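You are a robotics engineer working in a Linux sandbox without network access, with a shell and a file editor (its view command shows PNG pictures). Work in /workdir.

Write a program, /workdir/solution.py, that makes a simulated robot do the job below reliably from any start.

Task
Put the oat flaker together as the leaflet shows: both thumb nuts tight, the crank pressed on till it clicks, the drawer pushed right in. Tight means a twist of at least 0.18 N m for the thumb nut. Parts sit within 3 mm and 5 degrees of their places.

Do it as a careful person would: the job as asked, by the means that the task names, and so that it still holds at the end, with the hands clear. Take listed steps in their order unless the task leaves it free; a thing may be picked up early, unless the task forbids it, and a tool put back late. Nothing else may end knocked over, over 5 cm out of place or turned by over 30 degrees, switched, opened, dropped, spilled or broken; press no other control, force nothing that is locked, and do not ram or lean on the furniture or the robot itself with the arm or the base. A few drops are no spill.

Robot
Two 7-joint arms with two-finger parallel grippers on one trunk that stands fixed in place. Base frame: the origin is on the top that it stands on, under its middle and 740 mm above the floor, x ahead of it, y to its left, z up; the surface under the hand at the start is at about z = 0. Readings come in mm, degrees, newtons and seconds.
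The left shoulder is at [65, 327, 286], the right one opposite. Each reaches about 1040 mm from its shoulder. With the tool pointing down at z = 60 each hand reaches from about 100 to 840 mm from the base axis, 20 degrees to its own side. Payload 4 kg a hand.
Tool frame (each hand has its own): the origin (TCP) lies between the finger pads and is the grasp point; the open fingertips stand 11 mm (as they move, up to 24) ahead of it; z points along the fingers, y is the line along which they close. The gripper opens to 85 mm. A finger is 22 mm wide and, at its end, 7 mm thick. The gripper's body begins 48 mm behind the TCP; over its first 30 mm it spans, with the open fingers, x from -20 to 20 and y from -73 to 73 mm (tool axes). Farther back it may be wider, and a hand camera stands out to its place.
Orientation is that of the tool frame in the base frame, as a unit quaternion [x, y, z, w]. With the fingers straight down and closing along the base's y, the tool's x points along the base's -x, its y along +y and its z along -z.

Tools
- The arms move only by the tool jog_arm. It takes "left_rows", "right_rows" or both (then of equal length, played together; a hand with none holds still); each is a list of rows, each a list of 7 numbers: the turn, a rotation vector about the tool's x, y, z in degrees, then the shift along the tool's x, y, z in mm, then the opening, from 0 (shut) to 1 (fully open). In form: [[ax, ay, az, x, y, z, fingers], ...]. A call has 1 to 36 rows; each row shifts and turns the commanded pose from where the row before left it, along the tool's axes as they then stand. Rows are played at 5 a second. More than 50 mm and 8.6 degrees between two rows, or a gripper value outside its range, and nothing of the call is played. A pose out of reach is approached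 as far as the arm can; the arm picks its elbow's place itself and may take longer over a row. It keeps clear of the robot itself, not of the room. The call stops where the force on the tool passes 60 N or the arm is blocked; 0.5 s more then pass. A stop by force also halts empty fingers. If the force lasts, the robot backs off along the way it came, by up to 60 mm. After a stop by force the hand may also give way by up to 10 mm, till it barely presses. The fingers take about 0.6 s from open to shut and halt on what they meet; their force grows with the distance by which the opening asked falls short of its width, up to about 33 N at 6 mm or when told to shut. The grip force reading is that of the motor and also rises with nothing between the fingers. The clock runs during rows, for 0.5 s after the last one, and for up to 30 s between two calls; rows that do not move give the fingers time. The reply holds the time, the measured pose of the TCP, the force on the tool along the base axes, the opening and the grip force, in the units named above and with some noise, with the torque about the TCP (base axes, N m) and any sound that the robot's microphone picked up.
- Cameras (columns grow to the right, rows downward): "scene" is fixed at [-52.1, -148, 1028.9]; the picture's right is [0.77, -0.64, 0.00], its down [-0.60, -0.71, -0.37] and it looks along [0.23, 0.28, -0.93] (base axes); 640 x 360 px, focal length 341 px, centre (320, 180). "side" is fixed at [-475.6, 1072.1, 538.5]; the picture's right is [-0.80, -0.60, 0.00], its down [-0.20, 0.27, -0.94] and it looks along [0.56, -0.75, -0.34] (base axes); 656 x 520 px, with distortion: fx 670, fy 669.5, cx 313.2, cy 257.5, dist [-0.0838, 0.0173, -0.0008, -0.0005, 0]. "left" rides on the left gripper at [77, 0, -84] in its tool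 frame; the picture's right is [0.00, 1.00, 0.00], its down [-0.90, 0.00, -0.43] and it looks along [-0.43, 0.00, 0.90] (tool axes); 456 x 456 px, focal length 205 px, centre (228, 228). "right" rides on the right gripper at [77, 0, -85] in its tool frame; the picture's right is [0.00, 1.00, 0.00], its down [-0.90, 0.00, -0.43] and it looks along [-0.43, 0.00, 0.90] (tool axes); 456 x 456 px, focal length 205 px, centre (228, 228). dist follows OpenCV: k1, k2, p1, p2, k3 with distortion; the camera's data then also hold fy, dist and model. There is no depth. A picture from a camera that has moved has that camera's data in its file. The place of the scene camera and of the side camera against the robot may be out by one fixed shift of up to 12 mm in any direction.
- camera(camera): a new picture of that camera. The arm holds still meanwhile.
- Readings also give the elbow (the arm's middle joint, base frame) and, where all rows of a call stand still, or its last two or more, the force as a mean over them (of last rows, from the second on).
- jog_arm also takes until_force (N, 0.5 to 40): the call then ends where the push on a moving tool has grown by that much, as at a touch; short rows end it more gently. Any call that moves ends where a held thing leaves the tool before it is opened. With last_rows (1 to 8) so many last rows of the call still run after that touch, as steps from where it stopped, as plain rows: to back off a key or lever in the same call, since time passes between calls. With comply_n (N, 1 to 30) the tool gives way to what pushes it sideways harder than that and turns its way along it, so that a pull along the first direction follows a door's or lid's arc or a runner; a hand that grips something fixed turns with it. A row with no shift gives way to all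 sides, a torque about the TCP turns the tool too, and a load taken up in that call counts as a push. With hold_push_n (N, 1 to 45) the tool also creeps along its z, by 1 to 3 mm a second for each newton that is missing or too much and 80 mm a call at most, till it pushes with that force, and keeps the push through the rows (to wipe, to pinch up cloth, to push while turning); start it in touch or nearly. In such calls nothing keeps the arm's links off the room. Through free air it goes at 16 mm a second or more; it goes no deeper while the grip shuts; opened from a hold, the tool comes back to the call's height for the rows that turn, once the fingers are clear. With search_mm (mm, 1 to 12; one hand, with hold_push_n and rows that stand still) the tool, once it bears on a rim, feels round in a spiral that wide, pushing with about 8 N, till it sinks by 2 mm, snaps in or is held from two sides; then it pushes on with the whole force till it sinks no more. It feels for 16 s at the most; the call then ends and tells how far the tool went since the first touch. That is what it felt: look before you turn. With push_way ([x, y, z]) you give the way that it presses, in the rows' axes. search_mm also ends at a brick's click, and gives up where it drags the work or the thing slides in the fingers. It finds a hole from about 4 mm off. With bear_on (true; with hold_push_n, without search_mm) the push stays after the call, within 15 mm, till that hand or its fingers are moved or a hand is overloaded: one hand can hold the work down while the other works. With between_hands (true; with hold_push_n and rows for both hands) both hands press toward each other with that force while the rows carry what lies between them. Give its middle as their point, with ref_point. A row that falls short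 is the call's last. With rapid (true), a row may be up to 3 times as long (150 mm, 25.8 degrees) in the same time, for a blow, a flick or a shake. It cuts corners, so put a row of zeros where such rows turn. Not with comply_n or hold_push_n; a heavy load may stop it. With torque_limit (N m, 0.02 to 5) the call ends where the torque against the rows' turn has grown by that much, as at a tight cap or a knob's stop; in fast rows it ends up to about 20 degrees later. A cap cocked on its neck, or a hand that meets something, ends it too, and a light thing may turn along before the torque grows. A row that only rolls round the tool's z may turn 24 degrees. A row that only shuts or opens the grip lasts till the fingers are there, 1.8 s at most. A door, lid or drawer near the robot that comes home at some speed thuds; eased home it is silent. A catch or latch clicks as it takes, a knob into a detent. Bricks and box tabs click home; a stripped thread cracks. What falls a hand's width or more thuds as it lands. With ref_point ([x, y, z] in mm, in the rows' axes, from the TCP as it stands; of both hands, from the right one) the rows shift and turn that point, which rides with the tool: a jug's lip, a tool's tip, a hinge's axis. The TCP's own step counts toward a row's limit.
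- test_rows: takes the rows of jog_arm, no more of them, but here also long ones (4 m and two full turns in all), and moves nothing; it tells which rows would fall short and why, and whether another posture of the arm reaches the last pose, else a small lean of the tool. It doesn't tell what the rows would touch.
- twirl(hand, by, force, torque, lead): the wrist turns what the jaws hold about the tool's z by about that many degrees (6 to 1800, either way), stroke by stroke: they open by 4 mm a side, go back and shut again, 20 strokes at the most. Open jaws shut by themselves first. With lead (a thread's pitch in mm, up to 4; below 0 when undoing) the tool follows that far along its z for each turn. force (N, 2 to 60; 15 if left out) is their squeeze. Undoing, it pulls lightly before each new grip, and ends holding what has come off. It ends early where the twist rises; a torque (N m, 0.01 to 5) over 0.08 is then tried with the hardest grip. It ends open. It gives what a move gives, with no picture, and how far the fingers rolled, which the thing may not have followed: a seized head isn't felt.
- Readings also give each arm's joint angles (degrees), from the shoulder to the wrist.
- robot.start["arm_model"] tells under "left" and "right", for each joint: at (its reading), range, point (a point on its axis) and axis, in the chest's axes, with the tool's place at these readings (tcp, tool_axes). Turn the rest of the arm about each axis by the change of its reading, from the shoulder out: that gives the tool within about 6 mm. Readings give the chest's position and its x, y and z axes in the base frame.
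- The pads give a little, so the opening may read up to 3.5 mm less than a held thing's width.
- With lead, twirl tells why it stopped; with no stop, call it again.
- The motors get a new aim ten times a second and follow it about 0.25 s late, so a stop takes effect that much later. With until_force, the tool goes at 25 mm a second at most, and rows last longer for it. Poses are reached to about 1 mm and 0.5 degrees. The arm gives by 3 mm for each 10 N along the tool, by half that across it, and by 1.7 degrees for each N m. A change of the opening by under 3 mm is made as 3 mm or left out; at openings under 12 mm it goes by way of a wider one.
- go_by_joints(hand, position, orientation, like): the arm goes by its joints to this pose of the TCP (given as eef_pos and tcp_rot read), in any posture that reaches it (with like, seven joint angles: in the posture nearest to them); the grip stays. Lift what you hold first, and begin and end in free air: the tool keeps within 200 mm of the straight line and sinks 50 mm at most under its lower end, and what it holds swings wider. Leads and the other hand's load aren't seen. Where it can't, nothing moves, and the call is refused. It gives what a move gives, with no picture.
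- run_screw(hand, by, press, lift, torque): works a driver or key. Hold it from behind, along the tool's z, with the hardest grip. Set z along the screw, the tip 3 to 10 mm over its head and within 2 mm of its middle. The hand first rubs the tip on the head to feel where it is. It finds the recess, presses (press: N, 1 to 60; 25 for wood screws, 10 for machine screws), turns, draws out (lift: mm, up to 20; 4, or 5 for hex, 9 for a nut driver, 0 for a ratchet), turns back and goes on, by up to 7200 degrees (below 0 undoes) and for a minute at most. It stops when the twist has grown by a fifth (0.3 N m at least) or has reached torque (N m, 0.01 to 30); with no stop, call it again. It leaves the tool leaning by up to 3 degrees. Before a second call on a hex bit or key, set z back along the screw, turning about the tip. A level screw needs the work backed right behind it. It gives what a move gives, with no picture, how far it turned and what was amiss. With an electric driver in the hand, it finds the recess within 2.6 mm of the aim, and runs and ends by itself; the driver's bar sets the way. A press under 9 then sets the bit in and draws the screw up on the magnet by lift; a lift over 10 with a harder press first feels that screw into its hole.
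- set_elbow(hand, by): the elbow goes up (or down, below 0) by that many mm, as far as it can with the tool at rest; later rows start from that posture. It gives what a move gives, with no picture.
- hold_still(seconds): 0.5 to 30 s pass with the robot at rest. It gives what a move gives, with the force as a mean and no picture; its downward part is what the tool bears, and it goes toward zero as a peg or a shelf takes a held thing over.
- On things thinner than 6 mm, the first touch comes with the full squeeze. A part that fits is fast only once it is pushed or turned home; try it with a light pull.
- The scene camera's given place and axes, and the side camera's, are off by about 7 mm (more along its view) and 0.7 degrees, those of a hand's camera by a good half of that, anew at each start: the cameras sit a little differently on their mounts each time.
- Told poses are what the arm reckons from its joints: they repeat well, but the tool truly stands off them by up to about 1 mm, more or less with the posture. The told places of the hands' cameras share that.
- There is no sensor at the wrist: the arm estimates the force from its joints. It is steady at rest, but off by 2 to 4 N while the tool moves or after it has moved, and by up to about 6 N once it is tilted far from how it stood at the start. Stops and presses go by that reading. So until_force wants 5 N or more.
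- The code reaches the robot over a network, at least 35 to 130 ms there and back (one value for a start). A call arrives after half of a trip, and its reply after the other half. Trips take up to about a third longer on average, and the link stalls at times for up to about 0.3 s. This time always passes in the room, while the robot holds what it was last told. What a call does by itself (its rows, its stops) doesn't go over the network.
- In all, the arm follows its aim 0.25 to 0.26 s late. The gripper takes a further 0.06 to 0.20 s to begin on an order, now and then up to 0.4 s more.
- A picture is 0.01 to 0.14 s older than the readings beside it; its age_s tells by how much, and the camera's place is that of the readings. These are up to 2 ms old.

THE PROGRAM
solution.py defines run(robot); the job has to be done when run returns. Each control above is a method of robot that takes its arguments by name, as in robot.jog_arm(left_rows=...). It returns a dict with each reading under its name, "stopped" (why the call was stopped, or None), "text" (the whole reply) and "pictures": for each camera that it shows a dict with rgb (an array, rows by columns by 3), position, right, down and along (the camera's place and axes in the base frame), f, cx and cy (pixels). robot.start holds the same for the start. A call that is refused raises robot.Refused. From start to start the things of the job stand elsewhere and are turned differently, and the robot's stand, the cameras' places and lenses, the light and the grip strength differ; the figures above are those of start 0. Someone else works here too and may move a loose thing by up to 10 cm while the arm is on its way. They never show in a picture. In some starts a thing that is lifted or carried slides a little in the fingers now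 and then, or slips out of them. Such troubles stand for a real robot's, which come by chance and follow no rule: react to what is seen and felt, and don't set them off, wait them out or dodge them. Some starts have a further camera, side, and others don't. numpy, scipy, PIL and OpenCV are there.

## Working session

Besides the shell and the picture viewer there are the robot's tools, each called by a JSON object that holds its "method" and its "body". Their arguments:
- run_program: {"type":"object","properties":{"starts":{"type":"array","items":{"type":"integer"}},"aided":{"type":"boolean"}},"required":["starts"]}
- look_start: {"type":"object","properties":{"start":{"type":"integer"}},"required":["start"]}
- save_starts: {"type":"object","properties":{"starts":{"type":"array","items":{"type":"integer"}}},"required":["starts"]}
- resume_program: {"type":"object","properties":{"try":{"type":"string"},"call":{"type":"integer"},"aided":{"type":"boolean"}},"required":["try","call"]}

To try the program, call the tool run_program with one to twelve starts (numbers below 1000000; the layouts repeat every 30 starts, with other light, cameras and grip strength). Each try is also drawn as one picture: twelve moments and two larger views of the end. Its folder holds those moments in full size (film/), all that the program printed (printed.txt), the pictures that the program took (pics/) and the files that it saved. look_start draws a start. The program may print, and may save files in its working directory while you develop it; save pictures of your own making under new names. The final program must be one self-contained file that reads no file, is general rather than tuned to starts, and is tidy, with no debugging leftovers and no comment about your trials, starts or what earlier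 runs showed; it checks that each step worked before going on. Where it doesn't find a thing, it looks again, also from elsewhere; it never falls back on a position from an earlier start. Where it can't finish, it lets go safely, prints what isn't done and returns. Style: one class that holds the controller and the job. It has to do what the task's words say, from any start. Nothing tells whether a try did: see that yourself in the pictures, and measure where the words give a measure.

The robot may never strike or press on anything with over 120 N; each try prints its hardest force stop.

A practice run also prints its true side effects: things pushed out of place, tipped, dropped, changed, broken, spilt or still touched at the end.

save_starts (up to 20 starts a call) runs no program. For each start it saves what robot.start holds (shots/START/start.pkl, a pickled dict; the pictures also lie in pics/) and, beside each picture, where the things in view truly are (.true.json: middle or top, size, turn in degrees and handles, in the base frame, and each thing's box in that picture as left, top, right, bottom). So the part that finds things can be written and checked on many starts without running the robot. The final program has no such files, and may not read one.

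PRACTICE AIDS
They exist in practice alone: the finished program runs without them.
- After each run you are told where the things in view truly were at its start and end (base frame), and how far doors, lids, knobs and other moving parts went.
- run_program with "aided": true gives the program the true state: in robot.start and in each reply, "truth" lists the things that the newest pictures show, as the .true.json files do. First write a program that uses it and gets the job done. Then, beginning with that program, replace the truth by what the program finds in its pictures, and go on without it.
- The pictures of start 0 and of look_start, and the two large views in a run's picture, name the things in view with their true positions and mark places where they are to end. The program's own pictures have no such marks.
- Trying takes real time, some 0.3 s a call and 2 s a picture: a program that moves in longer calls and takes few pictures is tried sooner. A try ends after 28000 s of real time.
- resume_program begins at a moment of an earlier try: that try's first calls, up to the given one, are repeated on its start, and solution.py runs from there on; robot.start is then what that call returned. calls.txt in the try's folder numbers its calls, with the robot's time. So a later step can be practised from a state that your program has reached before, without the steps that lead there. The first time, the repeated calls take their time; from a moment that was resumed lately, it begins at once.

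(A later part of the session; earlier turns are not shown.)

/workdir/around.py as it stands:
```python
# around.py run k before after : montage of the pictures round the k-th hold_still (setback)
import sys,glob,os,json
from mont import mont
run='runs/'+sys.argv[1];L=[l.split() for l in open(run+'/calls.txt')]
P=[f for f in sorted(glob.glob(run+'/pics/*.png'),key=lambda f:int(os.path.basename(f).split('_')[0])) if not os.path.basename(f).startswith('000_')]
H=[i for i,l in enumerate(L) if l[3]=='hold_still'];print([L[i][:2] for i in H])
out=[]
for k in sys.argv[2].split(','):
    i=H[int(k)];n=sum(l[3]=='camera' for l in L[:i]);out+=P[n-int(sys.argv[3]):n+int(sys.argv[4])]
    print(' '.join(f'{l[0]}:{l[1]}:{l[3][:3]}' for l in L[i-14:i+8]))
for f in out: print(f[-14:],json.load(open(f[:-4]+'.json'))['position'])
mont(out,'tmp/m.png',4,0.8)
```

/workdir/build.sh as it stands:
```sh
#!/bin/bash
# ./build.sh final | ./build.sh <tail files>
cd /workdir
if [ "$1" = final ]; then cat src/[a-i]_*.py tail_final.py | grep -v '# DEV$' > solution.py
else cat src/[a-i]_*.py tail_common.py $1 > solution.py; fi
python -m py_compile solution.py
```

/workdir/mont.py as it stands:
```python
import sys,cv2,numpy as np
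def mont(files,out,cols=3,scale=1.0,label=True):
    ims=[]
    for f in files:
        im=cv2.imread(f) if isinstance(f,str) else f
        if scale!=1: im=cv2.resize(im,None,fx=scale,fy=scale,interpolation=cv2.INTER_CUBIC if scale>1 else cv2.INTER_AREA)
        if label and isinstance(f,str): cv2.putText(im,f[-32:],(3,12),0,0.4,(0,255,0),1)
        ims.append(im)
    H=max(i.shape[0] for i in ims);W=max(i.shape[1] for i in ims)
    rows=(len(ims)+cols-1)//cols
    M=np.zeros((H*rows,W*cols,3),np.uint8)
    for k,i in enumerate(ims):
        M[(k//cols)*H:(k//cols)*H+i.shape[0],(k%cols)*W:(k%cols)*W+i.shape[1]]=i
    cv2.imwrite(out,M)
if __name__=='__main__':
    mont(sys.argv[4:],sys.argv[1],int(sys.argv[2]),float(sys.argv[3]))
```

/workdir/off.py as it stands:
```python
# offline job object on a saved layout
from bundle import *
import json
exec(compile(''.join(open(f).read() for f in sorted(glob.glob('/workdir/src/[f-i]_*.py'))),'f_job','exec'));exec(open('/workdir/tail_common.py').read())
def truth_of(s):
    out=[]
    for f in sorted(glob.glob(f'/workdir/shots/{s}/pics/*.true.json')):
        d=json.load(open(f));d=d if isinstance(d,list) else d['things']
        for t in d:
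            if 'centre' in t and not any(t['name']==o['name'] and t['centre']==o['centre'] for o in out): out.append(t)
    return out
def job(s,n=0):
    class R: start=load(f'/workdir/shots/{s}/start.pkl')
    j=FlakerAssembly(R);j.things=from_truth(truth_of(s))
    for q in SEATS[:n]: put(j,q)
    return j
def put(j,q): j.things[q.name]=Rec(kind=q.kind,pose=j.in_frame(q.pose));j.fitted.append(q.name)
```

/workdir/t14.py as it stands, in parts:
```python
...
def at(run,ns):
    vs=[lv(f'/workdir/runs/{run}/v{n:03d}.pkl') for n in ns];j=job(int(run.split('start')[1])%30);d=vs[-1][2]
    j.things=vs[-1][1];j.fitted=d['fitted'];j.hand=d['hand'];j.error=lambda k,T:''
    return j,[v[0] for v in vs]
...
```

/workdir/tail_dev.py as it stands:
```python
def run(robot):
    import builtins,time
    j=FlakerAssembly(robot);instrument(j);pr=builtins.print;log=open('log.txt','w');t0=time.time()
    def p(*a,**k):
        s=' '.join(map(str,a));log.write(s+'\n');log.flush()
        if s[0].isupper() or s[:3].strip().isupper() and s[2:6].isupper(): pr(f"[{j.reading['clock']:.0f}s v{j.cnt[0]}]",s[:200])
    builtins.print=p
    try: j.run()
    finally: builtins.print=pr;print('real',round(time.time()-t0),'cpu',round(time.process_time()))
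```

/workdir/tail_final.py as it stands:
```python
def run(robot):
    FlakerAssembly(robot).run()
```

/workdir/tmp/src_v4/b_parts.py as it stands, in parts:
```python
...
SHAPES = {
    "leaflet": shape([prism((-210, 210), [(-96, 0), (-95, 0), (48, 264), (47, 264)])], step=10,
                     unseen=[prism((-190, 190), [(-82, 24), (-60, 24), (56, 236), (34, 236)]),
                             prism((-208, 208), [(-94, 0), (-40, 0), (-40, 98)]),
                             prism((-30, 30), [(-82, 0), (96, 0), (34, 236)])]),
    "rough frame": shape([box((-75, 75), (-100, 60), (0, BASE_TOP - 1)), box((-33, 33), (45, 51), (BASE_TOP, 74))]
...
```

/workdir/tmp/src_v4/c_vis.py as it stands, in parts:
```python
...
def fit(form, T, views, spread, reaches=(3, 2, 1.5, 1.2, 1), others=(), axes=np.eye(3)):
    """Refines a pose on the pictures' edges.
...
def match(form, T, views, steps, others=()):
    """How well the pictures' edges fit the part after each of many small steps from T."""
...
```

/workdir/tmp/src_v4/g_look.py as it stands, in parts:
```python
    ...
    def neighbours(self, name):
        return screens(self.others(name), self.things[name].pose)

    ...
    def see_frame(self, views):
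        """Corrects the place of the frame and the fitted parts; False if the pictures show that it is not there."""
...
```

View /workdir/runs/048_start280/film.png

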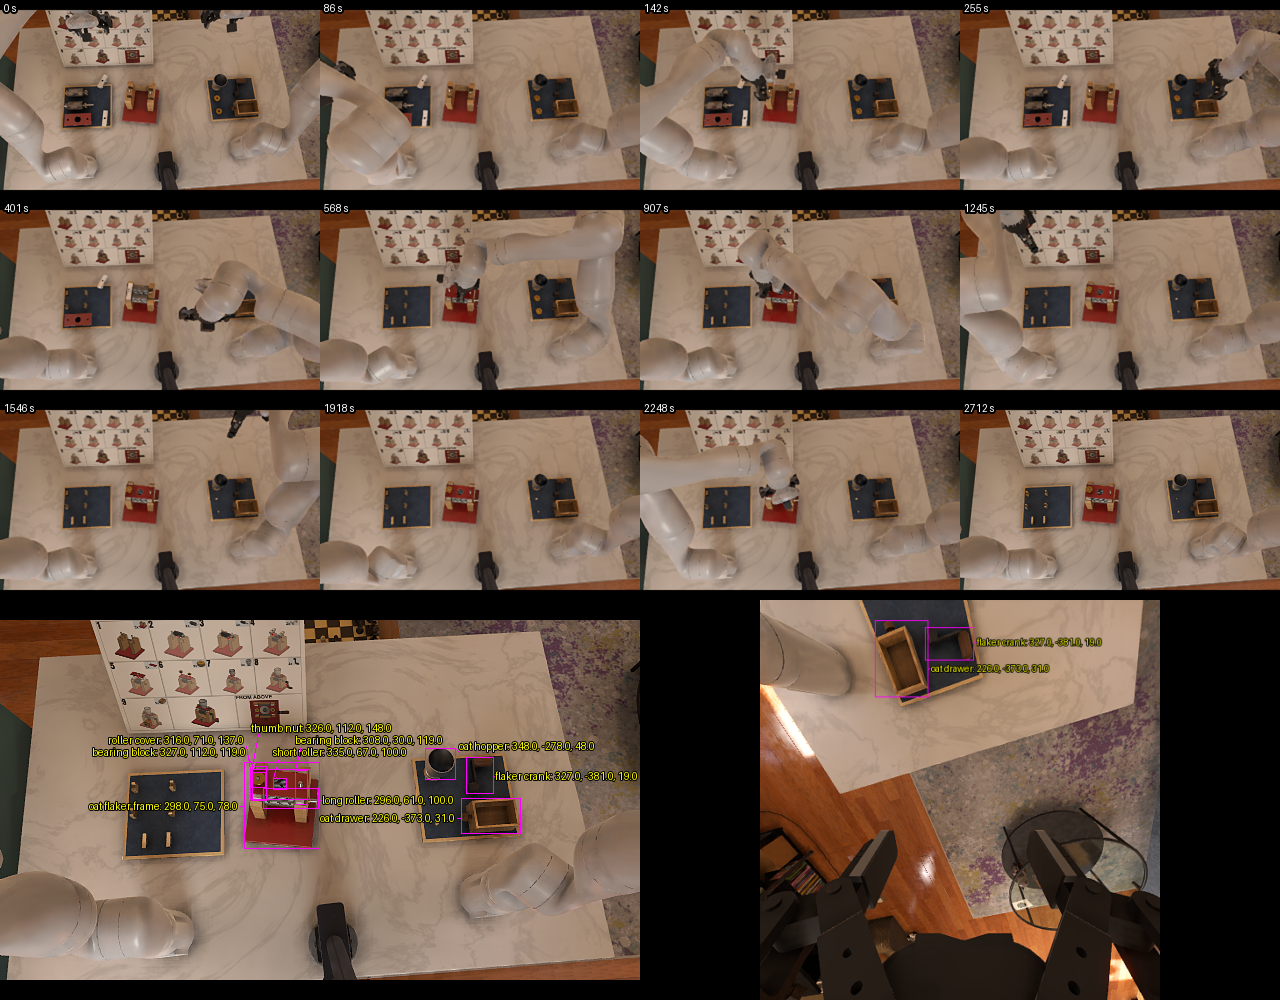

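```bash
cd /workdir && python around.py 048_start280 0 6 6; sed -n 300,345p runs/048_start280/calls.txt | tr '\n' ';'
```

```text
[['317', '595.7'], ['321', '603.0'], ['339', '630.6'], ['424', '794.9'], ['480', '1105.7'], ['490', '1161.3'], ['535', '1259.3'], ['599', '1421.4'], ['653', '1514.7'], ['705', '1625.8'], ['769', '1785.7'], ['828', '1918.3'], ['897', '2093.6'], ['914', '2143.0'], ['971', '2247.8'], ['1018', '2344.4'], ['1082', '2503.3'], ['1136', '2602.9'], ['1183', '2699.5'], ['1185', '2704.6']]
303:573.9:tes 304:577.6:jog 305:577.7:cam 306:579.9:jog 307:580.0:cam 308:581.3:jog 309:583.8:jog 310:585.4:jog 311:586.6:jog 312:586.9:tes 313:592.1:jog 314:592.2:cam 315:593.4:jog 316:593.5:cam 317:595.7:hol 318:596.1:tes 319:599.5:jog 320:600.9:jog 321:603.0:hol 322:606.0:jog 323:607.6:jog 324:607.7:cam
/330_right.png [329.3, 124.9, 280.1]
/338_right.png [329.5, 125.4, 294.2]
/341_right.png [319.2, -208.5, 174.1]
/343_right.png [319.8, -208.7, 134.8]
/350_right.png [247.3, 185.6, 256.0]
/352_right.png [245.3, 186.5, 244.9]
/361_right.png [437.2, -0.9, 183.4]
s/366_left.png [252.5, 91.6, 303.0]
s/369_left.png [337.9, 38.8, 303.1]
s/372_left.png [399.3, 119.6, 303.7]
s/375_left.png [318.5, 187.7, 303.1]
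/386_right.png [300.2, -77.9, 262.6]
300 571.8 s jog_arm;301 573.2 s jog_arm;302 573.3 s camera;303 573.9 s test_rows;304 577.6 s jog_arm;305 577.7 s camera;306 579.9 s jog_arm;307 580.0 s camera;308 581.3 s jog_arm;309 583.8 s jog_arm;310 585.4 s jog_arm;311 586.6 s jog_arm;312 586.9 s test_rows;313 592.1 s jog_arm;314 592.2 s camera;315 593.4 s jog_arm;316 593.5 s camera;317 595.7 s hold_still;318 596.1 s test_rows;319 599.5 s jog_arm;320 600.9 s jog_arm;321 603.0 s hold_still;322 606.0 s jog_arm;323 607.6 s jog_arm;324 607.7 s camera;325 607.9 s test_rows;326 613.5 s jog_arm;327 613.7 s test_rows;328 618.5 s jog_arm;329 618.6 s camera;330 618.8 s test_rows;331 621.6 s jog_arm;332 621.7 s camera;333 621.9 s test_rows;334 624.7 s jog_arm;335 624.8 s camera;336 625.0 s test_rows;337 628.0 s jog_arm;338 628.1 s camera;339 630.6 s hold_still;340 633.8 s jog_arm;341 633.9 s test_rows;342 639.3 s jog_arm;343 644.9 s go_by_joints;344 645.0 s test_rows;345 645.8 s jog_arm;
```

View /workdir/tmp/m.png

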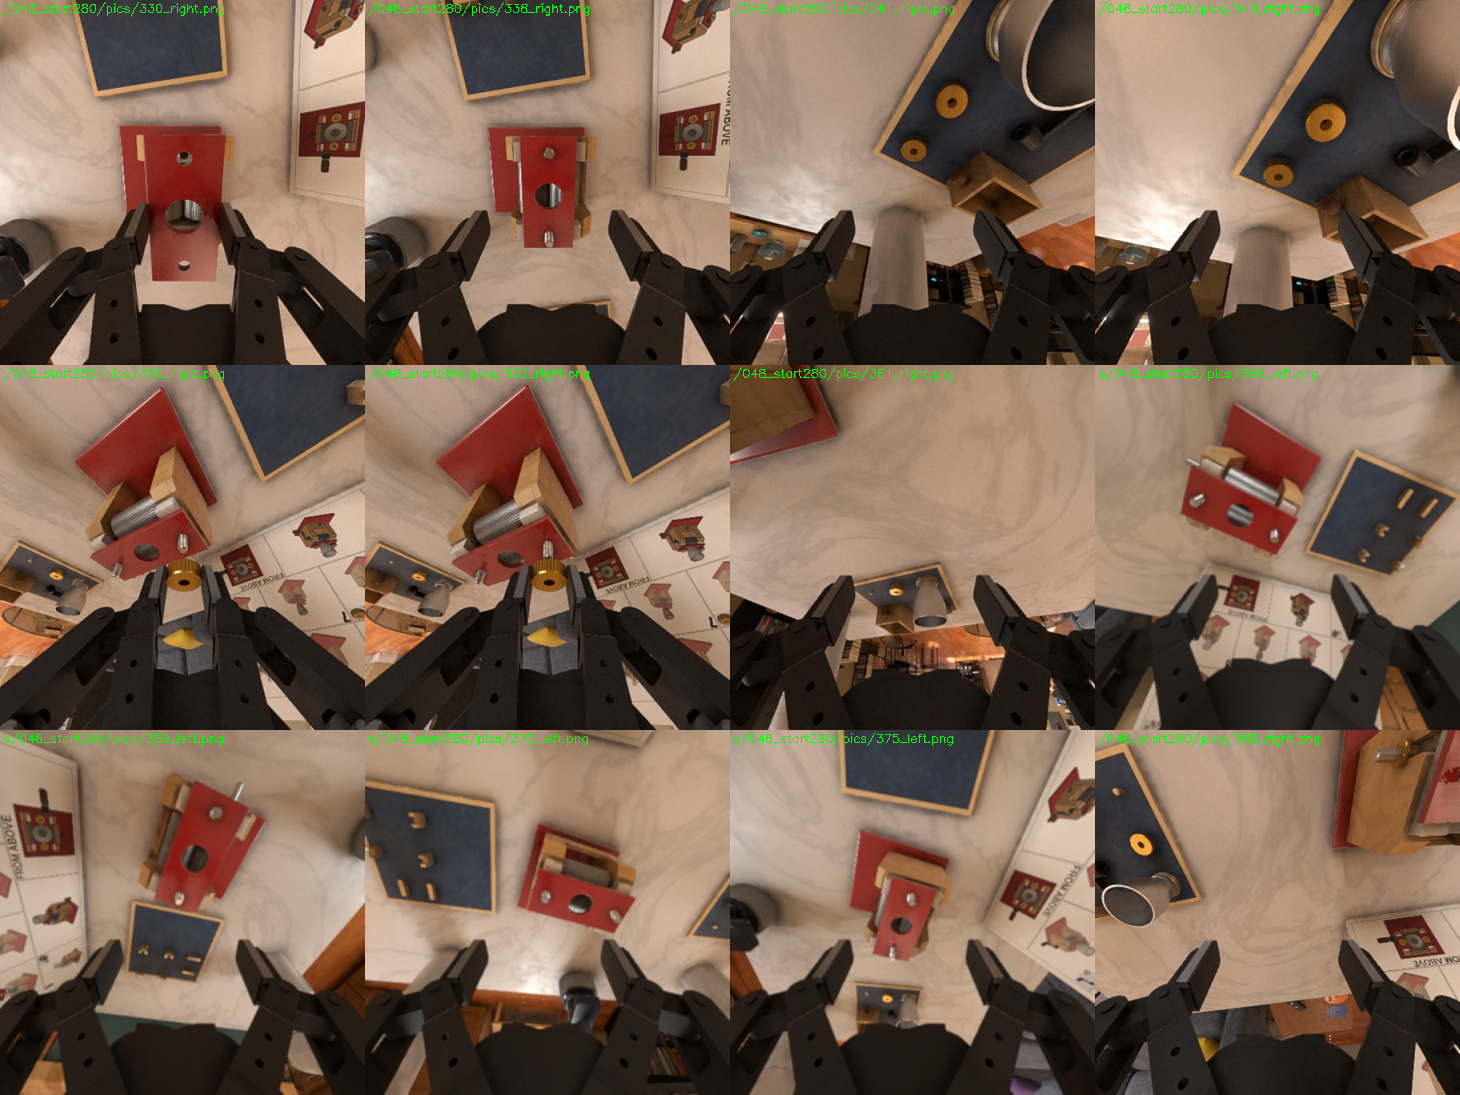

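```bash
cd /workdir && python around.py 048_start284 0,1 2 2; cat chk2.py; python chk2.py <<'E'
281 260 183 -84 298 188 263 170 275 228 285 144 281 185 280 185 267 185 284 143 276 227 270 90
282 345 93 -100 382 86 344 80 372 131 357 49 364 90 364 90 352 90 357 48 372 131 329 1
283 314 111 -82 352 115 317 98 328 155 339 73 333 113 334 114 321 112 328 155 339 72 329 19
284 288 87 -108 325 76 285 75 294 41 320 121 307 81 307 81 295 84 320 121 294 41 258 -1
285 357 124 -94 396 122 358 111 381 165 374 81 377 122 377 123 365 123 380 164 374 81 351 30
286 305 98 -94 343 96 305 85 328 139 322 55 324 98 324 97 312 98 321 55 328 139 299 5
287 355 70 -88 393 70 357 57 376 29 372 113 374 71 374 71 362 70 373 113 376 29 359 -24
288 316 47 -97 354 41 316 34 331 4 340 87 336 45 336 44 323 45 331 3 341 86 305 -46
289 298 51 -92 336 49 299 38 320 93 317 9 318 50 318 50 305 49 316 8 320 92 296 -42
E
```

```text
[['336', '916.9'], ['362', '968.0'], ['527', '1253.2'], ['528', '1255.3']]
322:894.0:cam 323:894.9:jog 324:895.7:jog 325:897.7:jog 326:899.6:jog 327:901.2:jog 328:902.8:jog 329:902.8:cam 330:903.4:tes 331:911.3:jog 332:912.3:jog 333:912.3:cam 334:914.7:jog 335:914.8:cam 336:916.9:hol 337:919.8:jog 338:920.0:tes 339:927.7:jog 340:930.5:jog 341:930.5:cam 342:930.6:tes 343:933.4:jog
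348:941.9:cam 349:942.0:tes 350:944.8:jog 351:944.8:cam 352:944.9:tes 353:947.9:jog 354:948.0:cam 355:956.2:tes 356:959.5:jog 357:959.6:cam 358:961.7:jog 359:961.8:cam 360:963.0:jog 361:965.9:jog 362:968.0:hol 363:970.9:jog 364:971.0:tes 365:978.8:jog 366:981.6:jog 367:983.4:jog 368:983.4:cam 369:983.5:tes
/374_right.png [267.7, -360.9, 233.6]
/376_right.png [266.8, -360.8, 193.7]
/383_right.png [185.6, -317.0, 263.5]
/390_right.png [296.6, -245.7, 261.1]
/399_right.png [268.6, -307.4, 230.6]
/401_right.png [268.4, -308.0, 190.5]
/411_right.png [184.1, -261.0, 261.3]
/414_right.png [295.8, -190.0, 261.6]
# rows: start; frame x y yaw; short; long; block; block; cover; hopper; drawer; nut; nut; crank (x y each)
import sys,numpy as np
N='short long block block cover hopper drawer nut nut crank'.split()
W=dict(short=(0,38.5),long=(14.3,1.5),block=(42,20),cover=(0,20),hopper=(0,20),drawer=(0,7.5),nut=(42,20),crank=(94.5,1.5))
for l in sys.stdin:
    v=np.array(l.split(),float);a=np.radians(v[3]);R=np.array([[np.cos(a),-np.sin(a)],[np.sin(a),np.cos(a)]]);o=[]
    for n,p in zip(N,v[4:].reshape(-1,2)):
        q=(p-v[1:3])@R
        if n in('block','nut'): q[0]=abs(q[0])
        o.append(np.linalg.norm(q-W[n]))
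    print(int(v[0]),np.round(o,1),'max',round(np.nanmax(o),1))
281 [1.  1.1 1.2 1.  1.1 0.1 1.3 0.4 0.5 1.6] max 1.6
282 [1.  1.3 0.1 0.9 0.8 0.8 1.7 0.4 0.1 1.7] max 1.7
283 [1.4 1.1 0.4 1.  1.1 0.3 0.4 0.4 0.7 1.4] max 1.4
284 [1.  2.1 0.1 0.2 0.2 0.2 0.7 0.2 0.1 3.2] max 3.2
285 [0.9 1.5 1.2 0.3 0.6 0.4 0.7 0.5 0.3 1. ] max 1.5
286 [0.8 1.5 0.5 0.3 1.7 1.  0.7 1.1 0.5 1.6] max 1.7
287 [1.4 1.2 0.5 1.6 1.  1.  0.6 0.6 0.5 0.9] max 1.6
288 [1.3 1.4 1.2 1.2 0.5 0.6 1.2 0.3 0.3 1.4] max 1.4
289 [0.8 1.3 0.9 0.8 0.3 0.3 1.8 0.6 0.6 1.5] max 1.8
```

View /workdir/tmp/m.png

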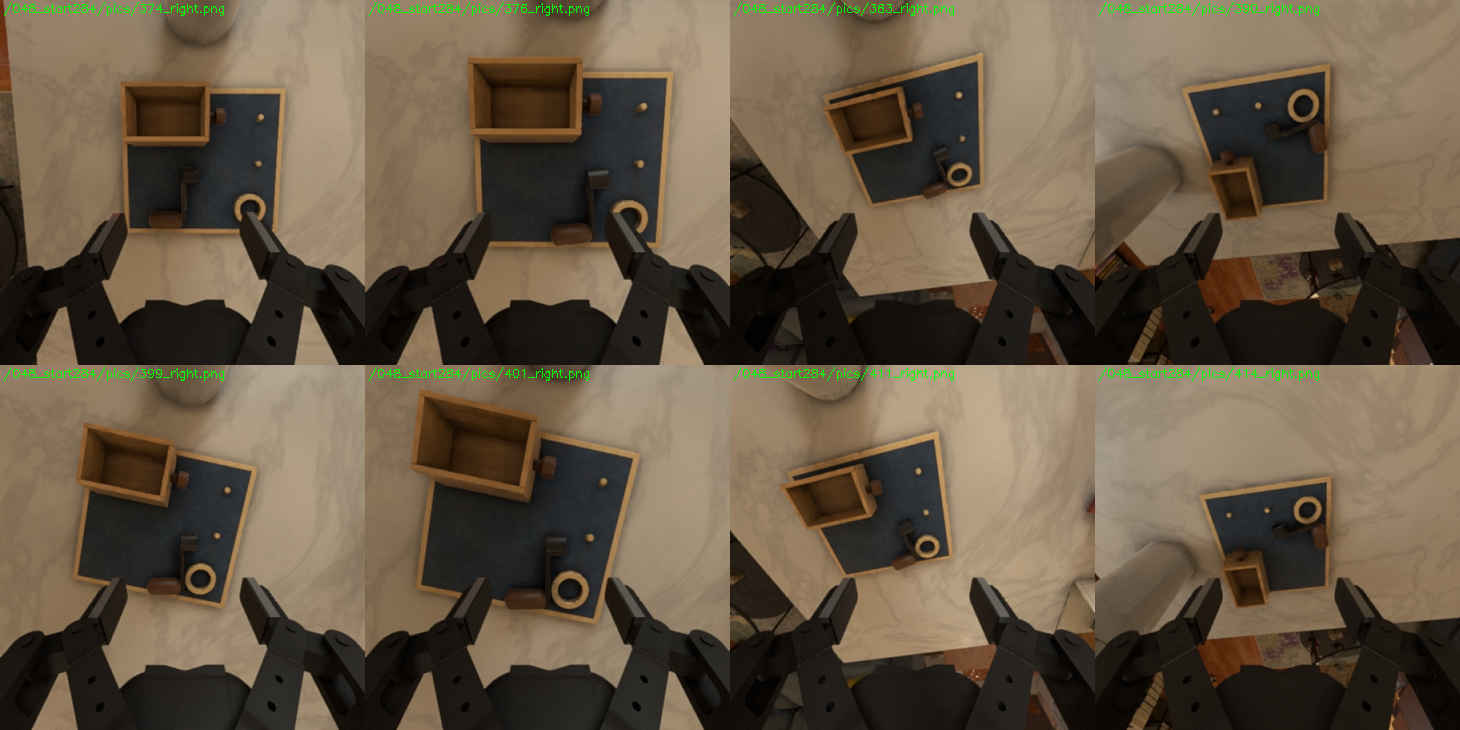

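```bash
cd /workdir && cat tmp/z10.py; ls runs/048_start284/pics/*.png | sort -t/ -k4 -n | tail -22 | xargs -n1 basename | tr '\n' ' '; grep -n "SEATS" -A16 src/b_parts.py | head -60; grep -n "def variants" -A16 src/b_parts.py
```

```text
import sys;sys.path.insert(0,'/workdir')
from replay import *
run=sys.argv[1]
j,truth=replay(run,int(run.split('start')[1])%30)
def view(n):
    f=glob.glob(f'runs/{run}/pics/{n}_*.json')[0];d=json.load(open(f));h=f[:-5].split('_')[-1];d['rgb']=cv2.imread(f[:-5]+'.png')[...,::-1].copy()
    v=make_view(d,j.arms[h].mount);v.free[255:]=False;return v
for q in SEATS: put(j,q)
V=[view(n) for n in sys.argv[2:]]
j.see_frame(V)
for q in SEATS:
    j.see_on_seat(q,V);T=inv(j.in_frame(q.pose))@j.things[q.name].pose;print('   ',q.name,T[:3,3],rotvec(T[:3,:3]))
467_right.png 470_right.png 473_right.png 476_right.png 479_right.png 482_right.png 493_left.png 495_left.png 502_left.png 511_right.png 513_right.png 521_right.png 523_right.png 534_left.png 537_left.png 540_left.png 543_left.png 563_left.png 566_left.png 569_left.png 572_left.png 573_left.png 276:SEATS = [
277-    seat("short roller", "short roller", (0, SLOT_Y, AXLE_HEIGHT), 26),
278-    seat("long roller", "long roller", (0, -SLOT_Y, AXLE_HEIGHT), 26, short=16),
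279-    seat("left block", "block", (-STUD_X, 0, CHEEK_TOP), 33, feel=2),
280-    seat("right block", "block", (STUD_X, 0, CHEEK_TOP), 33, feel=2),
281-    seat("cover", "cover", (0, 0, 134), 21, feel=2),
282-    seat("left nut", "nut", (-STUD_X, 0, 140), 16, short=7.5, feel=2),
283-    seat("right nut", "nut", (STUD_X, 0, 140), 16, short=7.5, feel=2),
284-    seat("hopper", "hopper", (0, 0, 132.6), 7.4, feel=3),
285-    seat("crank", "crank", (62, -SLOT_Y, AXLE_HEIGHT), 17, way=-X, room=4.5, feel=3, hands=("right",)),
286-    seat("drawer", "drawer", (0, -2.5, BASE_TOP), 90, way=Y, short=52),
287-]
288-
289-
290-def variants(kind):
291-    """The turns of a part on its seat that are just as good, each with a cost."""
292-    if kind == "short roller":
290:def variants(kind):
291-    """The turns of a part on its seat that are just as good, each with a cost."""
292-    if kind == "short roller":
293-        return [(spin(X, a) @ spin(Z, b), 0) for a in range(0, 360, 12) for b in (0, 180)]
294-    if kind == "long roller":
295-        return [(spin(X, a), 0) for a in range(0, 360, 12)]
296-    if kind == "block":
297-        return [(spin(Z, b), 0) for b in (0, 180)]
298-    if kind == "cover":
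299-        return [(flip @ spin(Z, b), 0) for b in (0, 180) for flip in (np.eye(4), shifted(spin(X, 180), 6 * Z))]
300-    if kind in ("nut", "hopper"):
301-        return [(spin(Z, b), 0) for b in range(0, 360, 30)]
302-    if kind == "crank":
303-        return [(spin(X, a), -3.5) for a in range(-160, 161, 5)]
304-    return [(pose(2 * Z), 0)]
```

```bash
cd /workdir && ./build.sh tail_dev.py && time python tmp/z10.py 048_start284 563 566 569 572 2>&1 | tail -24; ./build.sh final; python - <<'E'
from mont import mont
mont([f'runs/048_start284/pics/{n}.png' for n in ('473_right','476_right','479_right','482_right','563_left','566_left','569_left','572_left')],'tmp/m.png',4,0.8)
E
```

```text
  stock right block 0.76 
  stock left nut 0.72 
  stock right nut 0.72 
  frame [ 2.05  1.95 -0.02 -0.06 -0.03 -0.08] 0.77 1205 
  seat short roller [ 0.8  -0.26 -0.65] 0.72 89 
    short roller [-0.8   0.26  0.65] [ 0.   -0.06  0.44]
  seat long roller [ 1.12 -0.12  0.66] 0.57 210 
    long roller [-1.12  0.12 -0.66] [ 0.   -0.61 -0.04]
  seat left block [-0.3  -0.18  0.54] 0.74 120 
    left block [ 0.3   0.18 -0.54] [-0.51  0.   -0.36]
  seat right block [-0.49 -0.58  0.44] 0.76 166 
    right block [ 0.49  0.58 -0.44] [-0.26  0.19  0.02]
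  seat cover [0.21 0.13 0.51] 0.77 563 
    cover [-0.21 -0.13 -0.51] [-1.81 -0.15 -0.46]
  seat left nut [ 0.04  0.03 -1.15] 0.68 289 
    left nut [-0.04 -0.03  1.15] [ 0.25 -0.45  0.01]
  seat right nut [-0.01  0.02  0.12] 0.65 253 
    right nut [ 0.01 -0.02 -0.12] [ 0.67 -0.47  0.02]
  seat hopper [-0.5  -0.19  0.52] 0.77 557 
    hopper [ 0.5   0.19 -0.52] [-0.05  0.06 -0.  ]
  seat crank [ 1.   -0.21  0.45] 0.73 463 
    crank [-1.    0.21 -0.45] [-2.66  0.1  -2.31]
  seat drawer [-1.22  0.1   0.18] 0.7 702 
    drawer [ 1.22 -0.1  -0.18] [-0.13 -0.36 -0.33]
real	0m55.811s
user	0m56.853s
sys	0m0.724s
```

View /workdir/tmp/m.png

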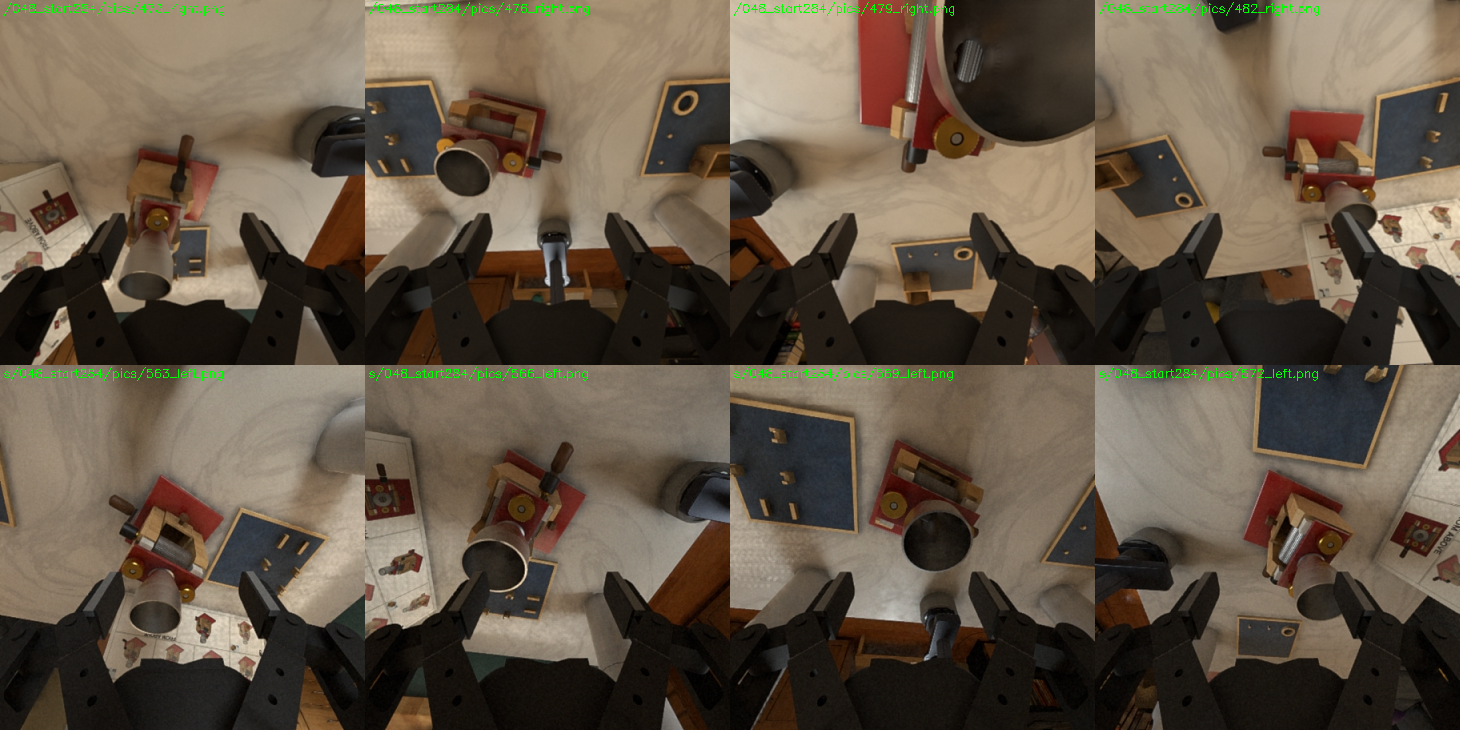

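```bash
cd /workdir && ./build.sh tail_dev.py && for f in t14 t15 t16 t17; do echo "## $f"; cat $f.py | cut -c1-220; done; ls runs | grep -E "035_start79|037|038|046"; cat bundle.py | head -30; cat tail_common.py
```

```text
## t14
# single-view seat inspections offline
from off import *
import re,builtins
def at(run,ns):
    vs=[lv(f'/workdir/runs/{run}/v{n:03d}.pkl') for n in ns];j=job(int(run.split('start')[1])%30);d=vs[-1][2]
    j.things=vs[-1][1];j.fitted=d['fitted'];j.hand=d['hand'];j.error=lambda k,T:''
    return j,[v[0] for v in vs]
if __name__=='__main__':
  res={}
  for run in sorted(glob.glob('runs/032*')):
    prev=0
    for l in open(run+'/log.txt'):
        m=re.match(r'  seat (.*?) \[(.*?)\] ([\d.]+) (\d+) \[v(\d+)\]',l)
        if m and int(m[4])<400 and m[1] not in('crank','drawer'):
            j,vs=at(run[5:],[int(m[5])]);q=next(q for q in SEATS if q.name==m[1]);pr=print;builtins.print=lambda *a:None
            j.see_frame(vs);s=j.see_on_seat(q,vs);builtins.print=pr
            old=-float(m[2].split()[2]);res.setdefault(q.kind,[]).append((old,s,j.things[q.name].score))
  for k,v in res.items():
    f=lambda s:9 if s is None else min(abs(s),abs(s-7.5)) if k=='nut' else abs(s)
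    print(k,len(v),'old',np.sort([f(a[0]) for a in v])[::-1][:6],'new',np.sort([f(a[1]) for a in v])[::-1][:6],'score',np.sort([a[2] for a in v])[:3])
## t15
# colour statistics of the parts
from bundle import *
import collections
def core(kind):
    c=middle(kind,np.eye(4));p=np.vstack([c+k*(SHAPES[kind].points-c) for k in (0.6,0.75,0.9)])
    return p[clearance(SHAPES[kind].body,p)<0]
CORE={k:core(k) for k in SHAPES}
def tint(kind,T,views):
    px=[]
    for v in views:
        uv=project(v,place(T,CORE[kind]))[0];uv=uv[is_open(v,uv)]
        if len(uv): px.append(sample(v.image,uv[None])[0])
    l=np.log(np.vstack(px)+12)
    return np.median(np.c_[l[:,0]-l[:,1],l[:,2]-l[:,1],l.mean(1)],0)
if __name__=='__main__':
  for run in sys.argv[1:]:
    fs=sorted(glob.glob(f'runs/{run}/v*.pkl'));_,th,d=lv(fs[33])
    vs=[lv(f)[0] for f in fs[:32]]
    for v in vs: v.pose=v.told@d['mounts'][v.hand]
    print(run,[np.median(np.vstack([v.image[v.free] for v in vs[:12] if v.hand==h]),0) for h in('left','right')])
    for n,t in th.items():
        if t.kind in('board','leaflet','frame','long roller'): continue
        c=middle(t.kind,t.pose);out=[]
        for sub in (vs,vs[:6],vs[6:12]):
            nv=nearest_views(sub,c,5 if sub is vs else 3);out.append(tint(t.kind,t.pose,nv) if nv else np.nan*X)
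        print(f'  {n:13s}',out[0],out[1]-out[0],out[2]-out[0])
## t16
# earlier parts in line-up views
from t14 import *
res={}
for run in sorted(glob.glob('runs/03[245]*')):
    L=open(run+'/log.txt').read().splitlines()
    for l,l2 in zip(L,L[1:]):
        m=re.match(r'  held .*\[v(\d+)\]',l)
        if m and l2.startswith('  frame'):
            n=int(m[1]);j,vs=at(run[5:],[n]);pr=print;builtins.print=lambda *a:None
            held=lv(f'{run}/v{n:03d}.pkl')[2]['held']['name']
            j.see_frame(vs);builtins.print=pr
            for name in j.fitted:
                if 'left nut' in j.fitted and name not in('hopper','crank'): continue
                t=j.things[name];s=fit(SHAPES[t.kind],t.pose,vs,(1,1,1,0.7,0.7,1.5),(3,2,1.5,1.2,1),j.neighbours(name))
                res.setdefault((held,name),[]).append((round(s.score,2),s.count,run[-3:]))
for k,v in res.items(): print(k,sorted(a for a in v if a[1]>=50)[:3],np.median([a[:2] for a in v],0),[a[:2] for a in v if a[2]=='t79' and k[1]=='left block'])
## t17
# colour mismatch of true and phantom candidates in the searches after setbacks
from t14 import *
for run in sys.argv[1:]:
    run=run.replace('runs/','');L=open(f'runs/{run}/log.txt').read().splitlines();usual={};want=None;last=0;seen=0
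    for l in L:
        m=re.match(r'  lying (.*?) \[.*\[v(\d+)\]',l)
        if m: lastv=int(m[2])
        m=re.match(r'picked (.*?) (left|right) lean',l)
        if m and m[1]!='frame':
            j,vs=at(run,[lastv-1,lastv]);t=j.things[m[1]];s=examine(t.kind,t.pose,vs,[],6);usual[t.kind]=tint(t.kind,s.pose,vs)
        m=re.match(r'Setback with the (.*?):',l)
        if m: want=m[1]
        m=re.match(r'  stock (.*?) [\d.]+ \[v(\d+)\]',l)
        if m and m[1]==want and KINDS[want] in usual and seen<4:
            seen+=1;n=int(m[2]);kind=KINDS[want];wide=lv(f'runs/{run}/v{n:03d}.pkl')[0].pose[2,3]>390
            j,vs=at(run,range(n-(11 if wide else 3),n+1));d=lv(f'runs/{run}/v{n:03d}.pkl')[2]
            tr=[np.array(t['centre']) for t in d['truth'] if KIND.get(t['name'],t['name'])==kind]
            c=np.mean([v.pose[:2,3] for v in vs],0)
            ch=make_chart(vs,*((REACH_LOW,REACH_HIGH) if wide else (c-290,c+290)),2.5);t0=time.time()
            kw=dict(colour=usual[kind]) if 'colour' in defaults(search) else {}
            f=search(kind,ch,FLOORS.get(kind,(0,8)),j.others(want),**kw)
            print(run,want,n,'W'*int(wide),usual[kind],[(round(s.score,2),round(float(off_colour(tint(kind,s.pose,nearest_views(vs,middle(kind,s.pose))),usual[kind])),1),int(min(np.linalg.norm(place(s.pose,CENTRE.get(kin
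035_start79
037_start79
038_start84
046_start237
046_start239
046_start241
046_start242
046_start253
046_start260
046_start262
046_start263
046_start267
046_start268
from dev import *
import inspect
def lv(f):
    d=load(f);v=Rec(**d['view']);v.field=None
    th={n:Rec(**t) for n,t in d['things'].items() if t['kind'] in SHAPES}
    if d.get('held'): th[d['held']['name']].pose=v.tool@d['held']['grip']
    return v,th,d
def defaults(f): return {k:p.default for k,p in inspect.signature(f).parameters.items()}
def bundle(make,par,groups,fixed=(),reaches=(2,1.5,1.5,1.2,1,1),sig=1.0):
    """groups: Rec(views,T,spread,axes,which)"""
    names=[k for k in par if k not in fixed];p0=dict(par);par=dict(par);n=len(names)
    for reach in reaches:
        N=np.eye(n)/sig**2;b=np.array([p0[k]-par[k] for k in names])/sig**2;sc=[]
        forms={}
        for g in groups:
            if g.which not in forms: forms[g.which]=[make(which=g.which,**par)]+[make(which=g.which,**{**par,k:par[k]+0.1}) for k in names]
            F=forms[g.which]
            r=fit(F[0],g.T,g.views,g.spread,(reach,reach),g.others,g.axes);g.T=r.pose;sc.append(r.score)
            A=[];O=[];W=[]
            for v in g.views:
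                P,uv,nr=edges_in_view(F[0],g.T,v,g.others)
                if len(P)<5: continue
                off,st,sl=edge_terms(F[0],g.T,v,reach,g.others);J=[]
                for f in F[1:]:
                    P2,t2=outline(f,place(inv(g.T),v.pose[:3,3]));P2=place(g.T,P2)
                    d=np.linalg.norm(P[:,None]-P2[None],axis=2);i=d.argmin(1)
                    j=((project(v,P2[i])[0]-uv)*nr).sum(1)/0.1;j[d.min(1)>0.35]=0;J.append(j)
                A.append(np.c_[np.array(J).T,sl]);O.append(off);W.append(weights(off,st,reach))
            A=np.vstack(A);O=np.concatenate(O);W=np.concatenate(W)/(0.4*reach)**2/len(g.views)**.5/3
            H=A.T*W@A;r=A.T*W@O


import pickle,traceback
np.set_printoptions(precision=2,suppress=True,linewidth=200)
KIND={'oat flaker frame':'frame','bearing block':'block','roller cover':'cover','oat hopper':'hopper','oat drawer':'drawer','thumb nut':'nut','flaker crank':'crank','oat flaker leaflet':'leaflet','hopper board':'board','roller board':'board'}
def from_truth(truth):
    out={}
    for t in truth:
        n=t['name']
        if 'size' not in t: continue
        T=pose(t['centre'],turn(Z,t['yaw']))
        k=KIND.get(n,n)
        if k not in SHAPES: continue
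        if k=='frame': T=T@pose((0,20,-78))
        if k=='short roller': T=T@spin(Z,-90)
        if k=='long roller': T=T@spin(Z,-90)@pose((-14.3,0,0))
        if k=='block': T=T@(spin(Y,180) if t['tilt']>170 else np.eye(4))@pose((0,0,2.7))
        if k=='cover': T=T@pose((0,0,-3))
        if k=='hopper': T=T@pose((0,0,-39))
        if k=='nut': T=T@pose((0,0,-8.7))
        if k=='drawer': T=T@pose((0,10,-23))
        if k=='crank': T=T@spin(Z,5)@pose((-34.5,-29,0))@spin(X,90)
        if k in('leaflet','board'): T[2,3]=0
        name=n if k=='board' else k
        if k in('block','nut'): name=('left ' if 'left '+k not in out else 'right ')+k
        out[name]=Rec(kind=k,pose=T)
    return out
CENTRE={'frame':(0,-20,78),'long roller':(14.5,0,0),'block':(0,0,-3),'cover':(0,0,3),'hopper':(0,0,39),'nut':(0,0,8.7),'drawer':(0,-10,23),'crank':(33,0,-30)}
def instrument(j,dump=True):
    robot=j.robot;cam=robot.camera;last={}
    def camera(**k):
        r=cam(**k);new=r.get('truth') or []
        old=[t for t in last.get('truth') or [] if 'centre' in t and not any(t['name']==n['name'] and (t['name'] not in('thumb nut','bearing block') or np.linalg.norm(np.subtract(t['centre'],n['centre']))<3) for n in new if 'centre' in n)]
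        old=[t for t in old if sum(n['name']==t['name'] for n in new)<2]
        last['truth']=new+old;return r
    robot.camera=camera
    snap=j.snap;cnt=[0]
    def s2(hand,**k):
        v=snap(hand,**k);cnt[0]+=1
        if dump: pickle.dump(dict(view=vars(v)|dict(image=v.image.astype(np.uint8)),things={n:vars(t) for n,t in j.things.items()},hand=hand,held=j.arms[hand].held and vars(j.arms[hand].held),truth=last['truth'],clock=j.reading['clock'],fitted=list(j.fitted),mounts={h:a.mount for h,a in j.arms.items()},opening={h:a.opening for h,a in j.arms.items()}),open(f'v{cnt[0]:03d}.pkl','wb'))
        return v
    j.snap=s2
    def error(k,T):
        c=place(T,CENTRE.get(k,(0,0,0)))
        ts=[t for t in last.get('truth') or [] if KIND.get(t['name'],t['name'])==k and 'centre' in t]
        if not ts: return f'[v{cnt[0]}]'
        t=min(ts,key=lambda t:np.linalg.norm(c-t['centre']))
        return f"[v{cnt[0]}] err {(c-t['centre']).round(1)} tilt {angle_between(T[:3,0 if k in ROLLERS+('crank',) else 2],Z):.1f}/{t['tilt']}"
    def probe():
        s2('right');F=inv(j.things['frame'].pose)
        print('PROBE',[(place(F,t['centre']).round(1).tolist(),t['tilt']) for t in last['truth'] if t['name']=='flaker crank'])
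    j.probe=probe
    j.error=error;j.last=last;j.cnt=cnt
def restore(robot):
    import base64
    d=pickle.loads(base64.b64decode(STATE));j=FlakerAssembly(robot);j.things={n:Rec(**t) for n,t in d['things'].items()};j.fitted=d['fitted']
    for h,a in j.arms.items(): a.mount=d['mounts'][h];a.opening=d.get('opening',{}).get(h,j.width(h))
    if d['held']: j.arms[d['hand']].held=Rec(**d['held']);j.arms[d['hand']].opening=0
    instrument(j);j.last['truth']=robot.start.get('truth');return j
```

```bash
cd /workdir && sed -e "s#runs/03\[245\]\*')#runs/035_start79')+glob.glob('runs/046*')#" t16.py > tmp/t16b.py && cp tmp/t16b.py t18.py && time python t18.py; grep -n "left block\|cover\|Setback" runs/035_start79/log.txt | cut -c1-170 | head -30; ./build.sh final
```

```text
('long roller', 'short roller') [] [ 0.84 35.  ] []
('left block', 'short roller') [(0.57, 141, '237'), (0.63, 140, '237'), (0.68, 159, '253')] [  0.76 140.  ] []
('left block', 'long roller') [(0.53, 189, '253'), (0.53, 199, '253'), (0.56, 95, '237')] [ 0.71 78.5 ] []
('right block', 'short roller') [(0.68, 134, '260'), (0.72, 131, '241'), (0.72, 142, '260')] [  0.79 135.  ] []
('right block', 'long roller') [(0.45, 112, '239'), (0.49, 106, '239'), (0.56, 90, '237')] [ 0.66 90.  ] []
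('right block', 'left block') [(0.77, 201, '268'), (0.78, 191, '262'), (0.79, 158, '260')] [  0.81 193.5 ] [(0.81, 203), (0.79, 200)]
('cover', 'short roller') [] [0. 0.] []
('cover', 'long roller') [(0.37, 78, '263'), (0.43, 67, '237'), (0.43, 67, '237')] [ 0.43 46.  ] []
('cover', 'left block') [(0.27, 98, 't79'), (0.33, 97, 't79'), (0.65, 163, '239')] [0.  5.5] [(0.27, 98), (0.33, 97)]
('cover', 'right block') [(0.63, 138, '263'), (0.65, 177, '263'), (0.66, 119, '237')] [  0.66 118.  ] []
('left nut', 'short roller') [(0.77, 84, 't79'), (0.8, 61, '267'), (0.8, 67, '239')] [ 0.81 57.5 ] []
('left nut', 'long roller') [] [ 0.4 13. ] []
('left nut', 'left block') [(0.54, 68, '263'), (0.56, 80, '253'), (0.6, 78, '262')] [ 0.67 66.  ] [(0.34, 46), (0.35, 46)]
('left nut', 'right block') [(0.5, 75, 't79'), (0.53, 78, '241'), (0.54, 67, '237')] [ 0.68 68.5 ] []
('left nut', 'cover') [(0.29, 236, 't79'), (0.35, 251, 't79'), (0.65, 227, '263')] [  0.78 254.5 ] []
('crank', 'hopper') [(0.46, 91, '262'), (0.51, 67, '237'), (0.52, 96, '237')] [ 0.64 91.  ] []
('drawer', 'hopper') [] [0. 0.] []
('drawer', 'crank') [] [ 0.91 13.  ] []
7:  stock cover 0.68 [v32] err [ 0.1 -0.8 -1.4] tilt 0.3/0
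11:  stock left block 0.6 [v32] err [ 1.  -0.2  1.3] tilt 0.4/0
40:== plan left block [('left', 0.8, -10), None] 300.9
41:  lying left block [-0.07  0.19 -1.31  0.1  -0.51  0.86] 0.84 of 0.6 [v46] err [0.9 0.  0. ] tilt 0.1/0
42:picked left block left lean -10 width 18.1 [ 56.   30.8  36.8 137.  -41.7  34.3  12.3]
49:  seat left block [ 0.21 -0.3  -1.22] 0.79 138 [v49] err [ 1.7 -0.8  0.2] tilt 0.3/0
60:== plan cover [('right', 2.8, 0), None] 368.7
62:  lying cover [-0.99  1.37  2.    0.28  0.31 -0.6 ] 0.84 of 0.68 [v56] err [0.1 0.5 0.6] tilt 0.2/0
63:picked cover right lean 0 width 52.1 [ 63.8  65.7 -30.5  53.6  30.5  67.1   2.9]
70:  seat cover [ 1.23 -0.37  1.68] 0.51 246 [v59] err [-0.7  1.9  1.8] tilt 0.6/8
real	0m6.907s
user	0m6.797s
sys	0m0.176s
```

```bash
cd /workdir && ./build.sh tail_dev.py && cat > t19.py <<'E'
# earlier parts in the first look after the left nut is set on its stud
from t14 import *
for run in sorted(glob.glob('runs/035_start79')+glob.glob('runs/046*')):
    for l in open(run+'/log.txt'):
        m=re.match(r'  seat (left nut|cover) .*\[v(\d+)\]',l)
        if m:
            j,vs=at(run[5:],[int(m[2])]);pr=print;builtins.print=lambda *a:None
            j.see_frame(vs);builtins.print=pr;o=[]
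            for name in j.fitted:
                if name==m[1]: continue
                t=j.things[name];s=fit(SHAPES[t.kind],t.pose,vs,(1,1,1,0.7,0.7,1.5),others=j.neighbours(name));o.append((name,round(float(s.score),2),s.count))
            print(run[-3:],m[1],o)
            if m[1]=='left nut': break
E
python t19.py; ./build.sh final
```

```text
t79 cover [('short roller', 0.68, 33), ('long roller', 0.64, 35), ('left block', 0.16, 60), ('right block', 0.75, 60)]
t79 left nut [('short roller', 0.71, 82), ('long roller', 0.0, 0), ('left block', 0.39, 47), ('right block', 0.57, 63), ('cover', 0.42, 251)]
237 cover [('short roller', 0.59, 30), ('long roller', 0.58, 97), ('left block', 0.46, 58), ('right block', 0.63, 65)]
237 left nut [('short roller', 0.84, 56), ('long roller', 0.47, 18), ('left block', 0.49, 77), ('right block', 0.61, 64), ('cover', 0.77, 245)]
239 cover [('short roller', 0.0, 0), ('long roller', 0.83, 24), ('left block', 0.67, 98), ('right block', 0.71, 52)]
239 left nut [('short roller', 0.81, 63), ('long roller', 0.0, 9), ('left block', 0.6, 50), ('right block', 0.67, 79), ('cover', 0.85, 247)]
241 cover [('short roller', 0.0, 0), ('long roller', 0.0, 0), ('left block', 0.69, 94), ('right block', 0.86, 51)]
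241 left nut [('short roller', 0.92, 44), ('long roller', 0.0, 0), ('left block', 0.72, 63), ('right block', 0.63, 67), ('cover', 0.82, 281)]
242 cover [('short roller', 0.0, 0), ('long roller', 0.86, 26), ('left block', 0.62, 95), ('right block', 0.75, 56)]
242 left nut [('short roller', 0.0, 0), ('long roller', 0.93, 45), ('left block', 0.8, 65), ('right block', 0.78, 72), ('cover', 0.84, 286)]
253 cover [('short roller', 0.73, 39), ('long roller', 0.57, 45), ('left block', 0.87, 53), ('right block', 0.75, 58)]
253 left nut [('short roller', 0.82, 65), ('long roller', 0.0, 11), ('left block', 0.58, 67), ('right block', 0.62, 76), ('cover', 0.75, 247)]
260 cover [('short roller', 0.91, 31), ('long roller', 0.62, 98), ('left block', 0.78, 55), ('right block', 0.78, 67)]
260 left nut [('short roller', 0.77, 39), ('long roller', 0.0, 0), ('left block', 0.86, 57), ('right block', 0.75, 50), ('cover', 0.87, 301)]
262 cover [('short roller', 0.96, 26), ('long roller', 0.44, 102), ('left block', 0.58, 57), ('right block', 0.49, 107)]
262 left nut [('short roller', 0.82, 64), ('long roller', 0.64, 15), ('left block', 0.62, 70), ('right block', 0.75, 75), ('cover', 0.8, 246)]
263 cover [('short roller', 0.84, 28), ('long roller', 0.57, 102), ('left block', 0.65, 57), ('right block', 0.53, 109)]
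263 left nut [('short roller', 0.0, 0), ('long roller', 0.61, 43), ('left block', 0.52, 73), ('right block', 0.64, 77), ('cover', 0.71, 283)]
267 cover [('short roller', 0.66, 30), ('long roller', 0.62, 102), ('left block', 0.73, 57), ('right block', 0.79, 65)]
267 left nut [('short roller', 0.88, 58), ('long roller', 0.6, 19), ('left block', 0.61, 74), ('right block', 0.73, 68), ('cover', 0.78, 245)]
268 cover [('short roller', 0.68, 38), ('long roller', 0.78, 42), ('left block', 0.79, 45), ('right block', 0.61, 58)]
268 left nut [('short roller', 0.0, 0), ('long roller', 0.89, 43), ('left block', 0.59, 75), ('right block', 0.78, 75), ('cover', 0.73, 269)]
```

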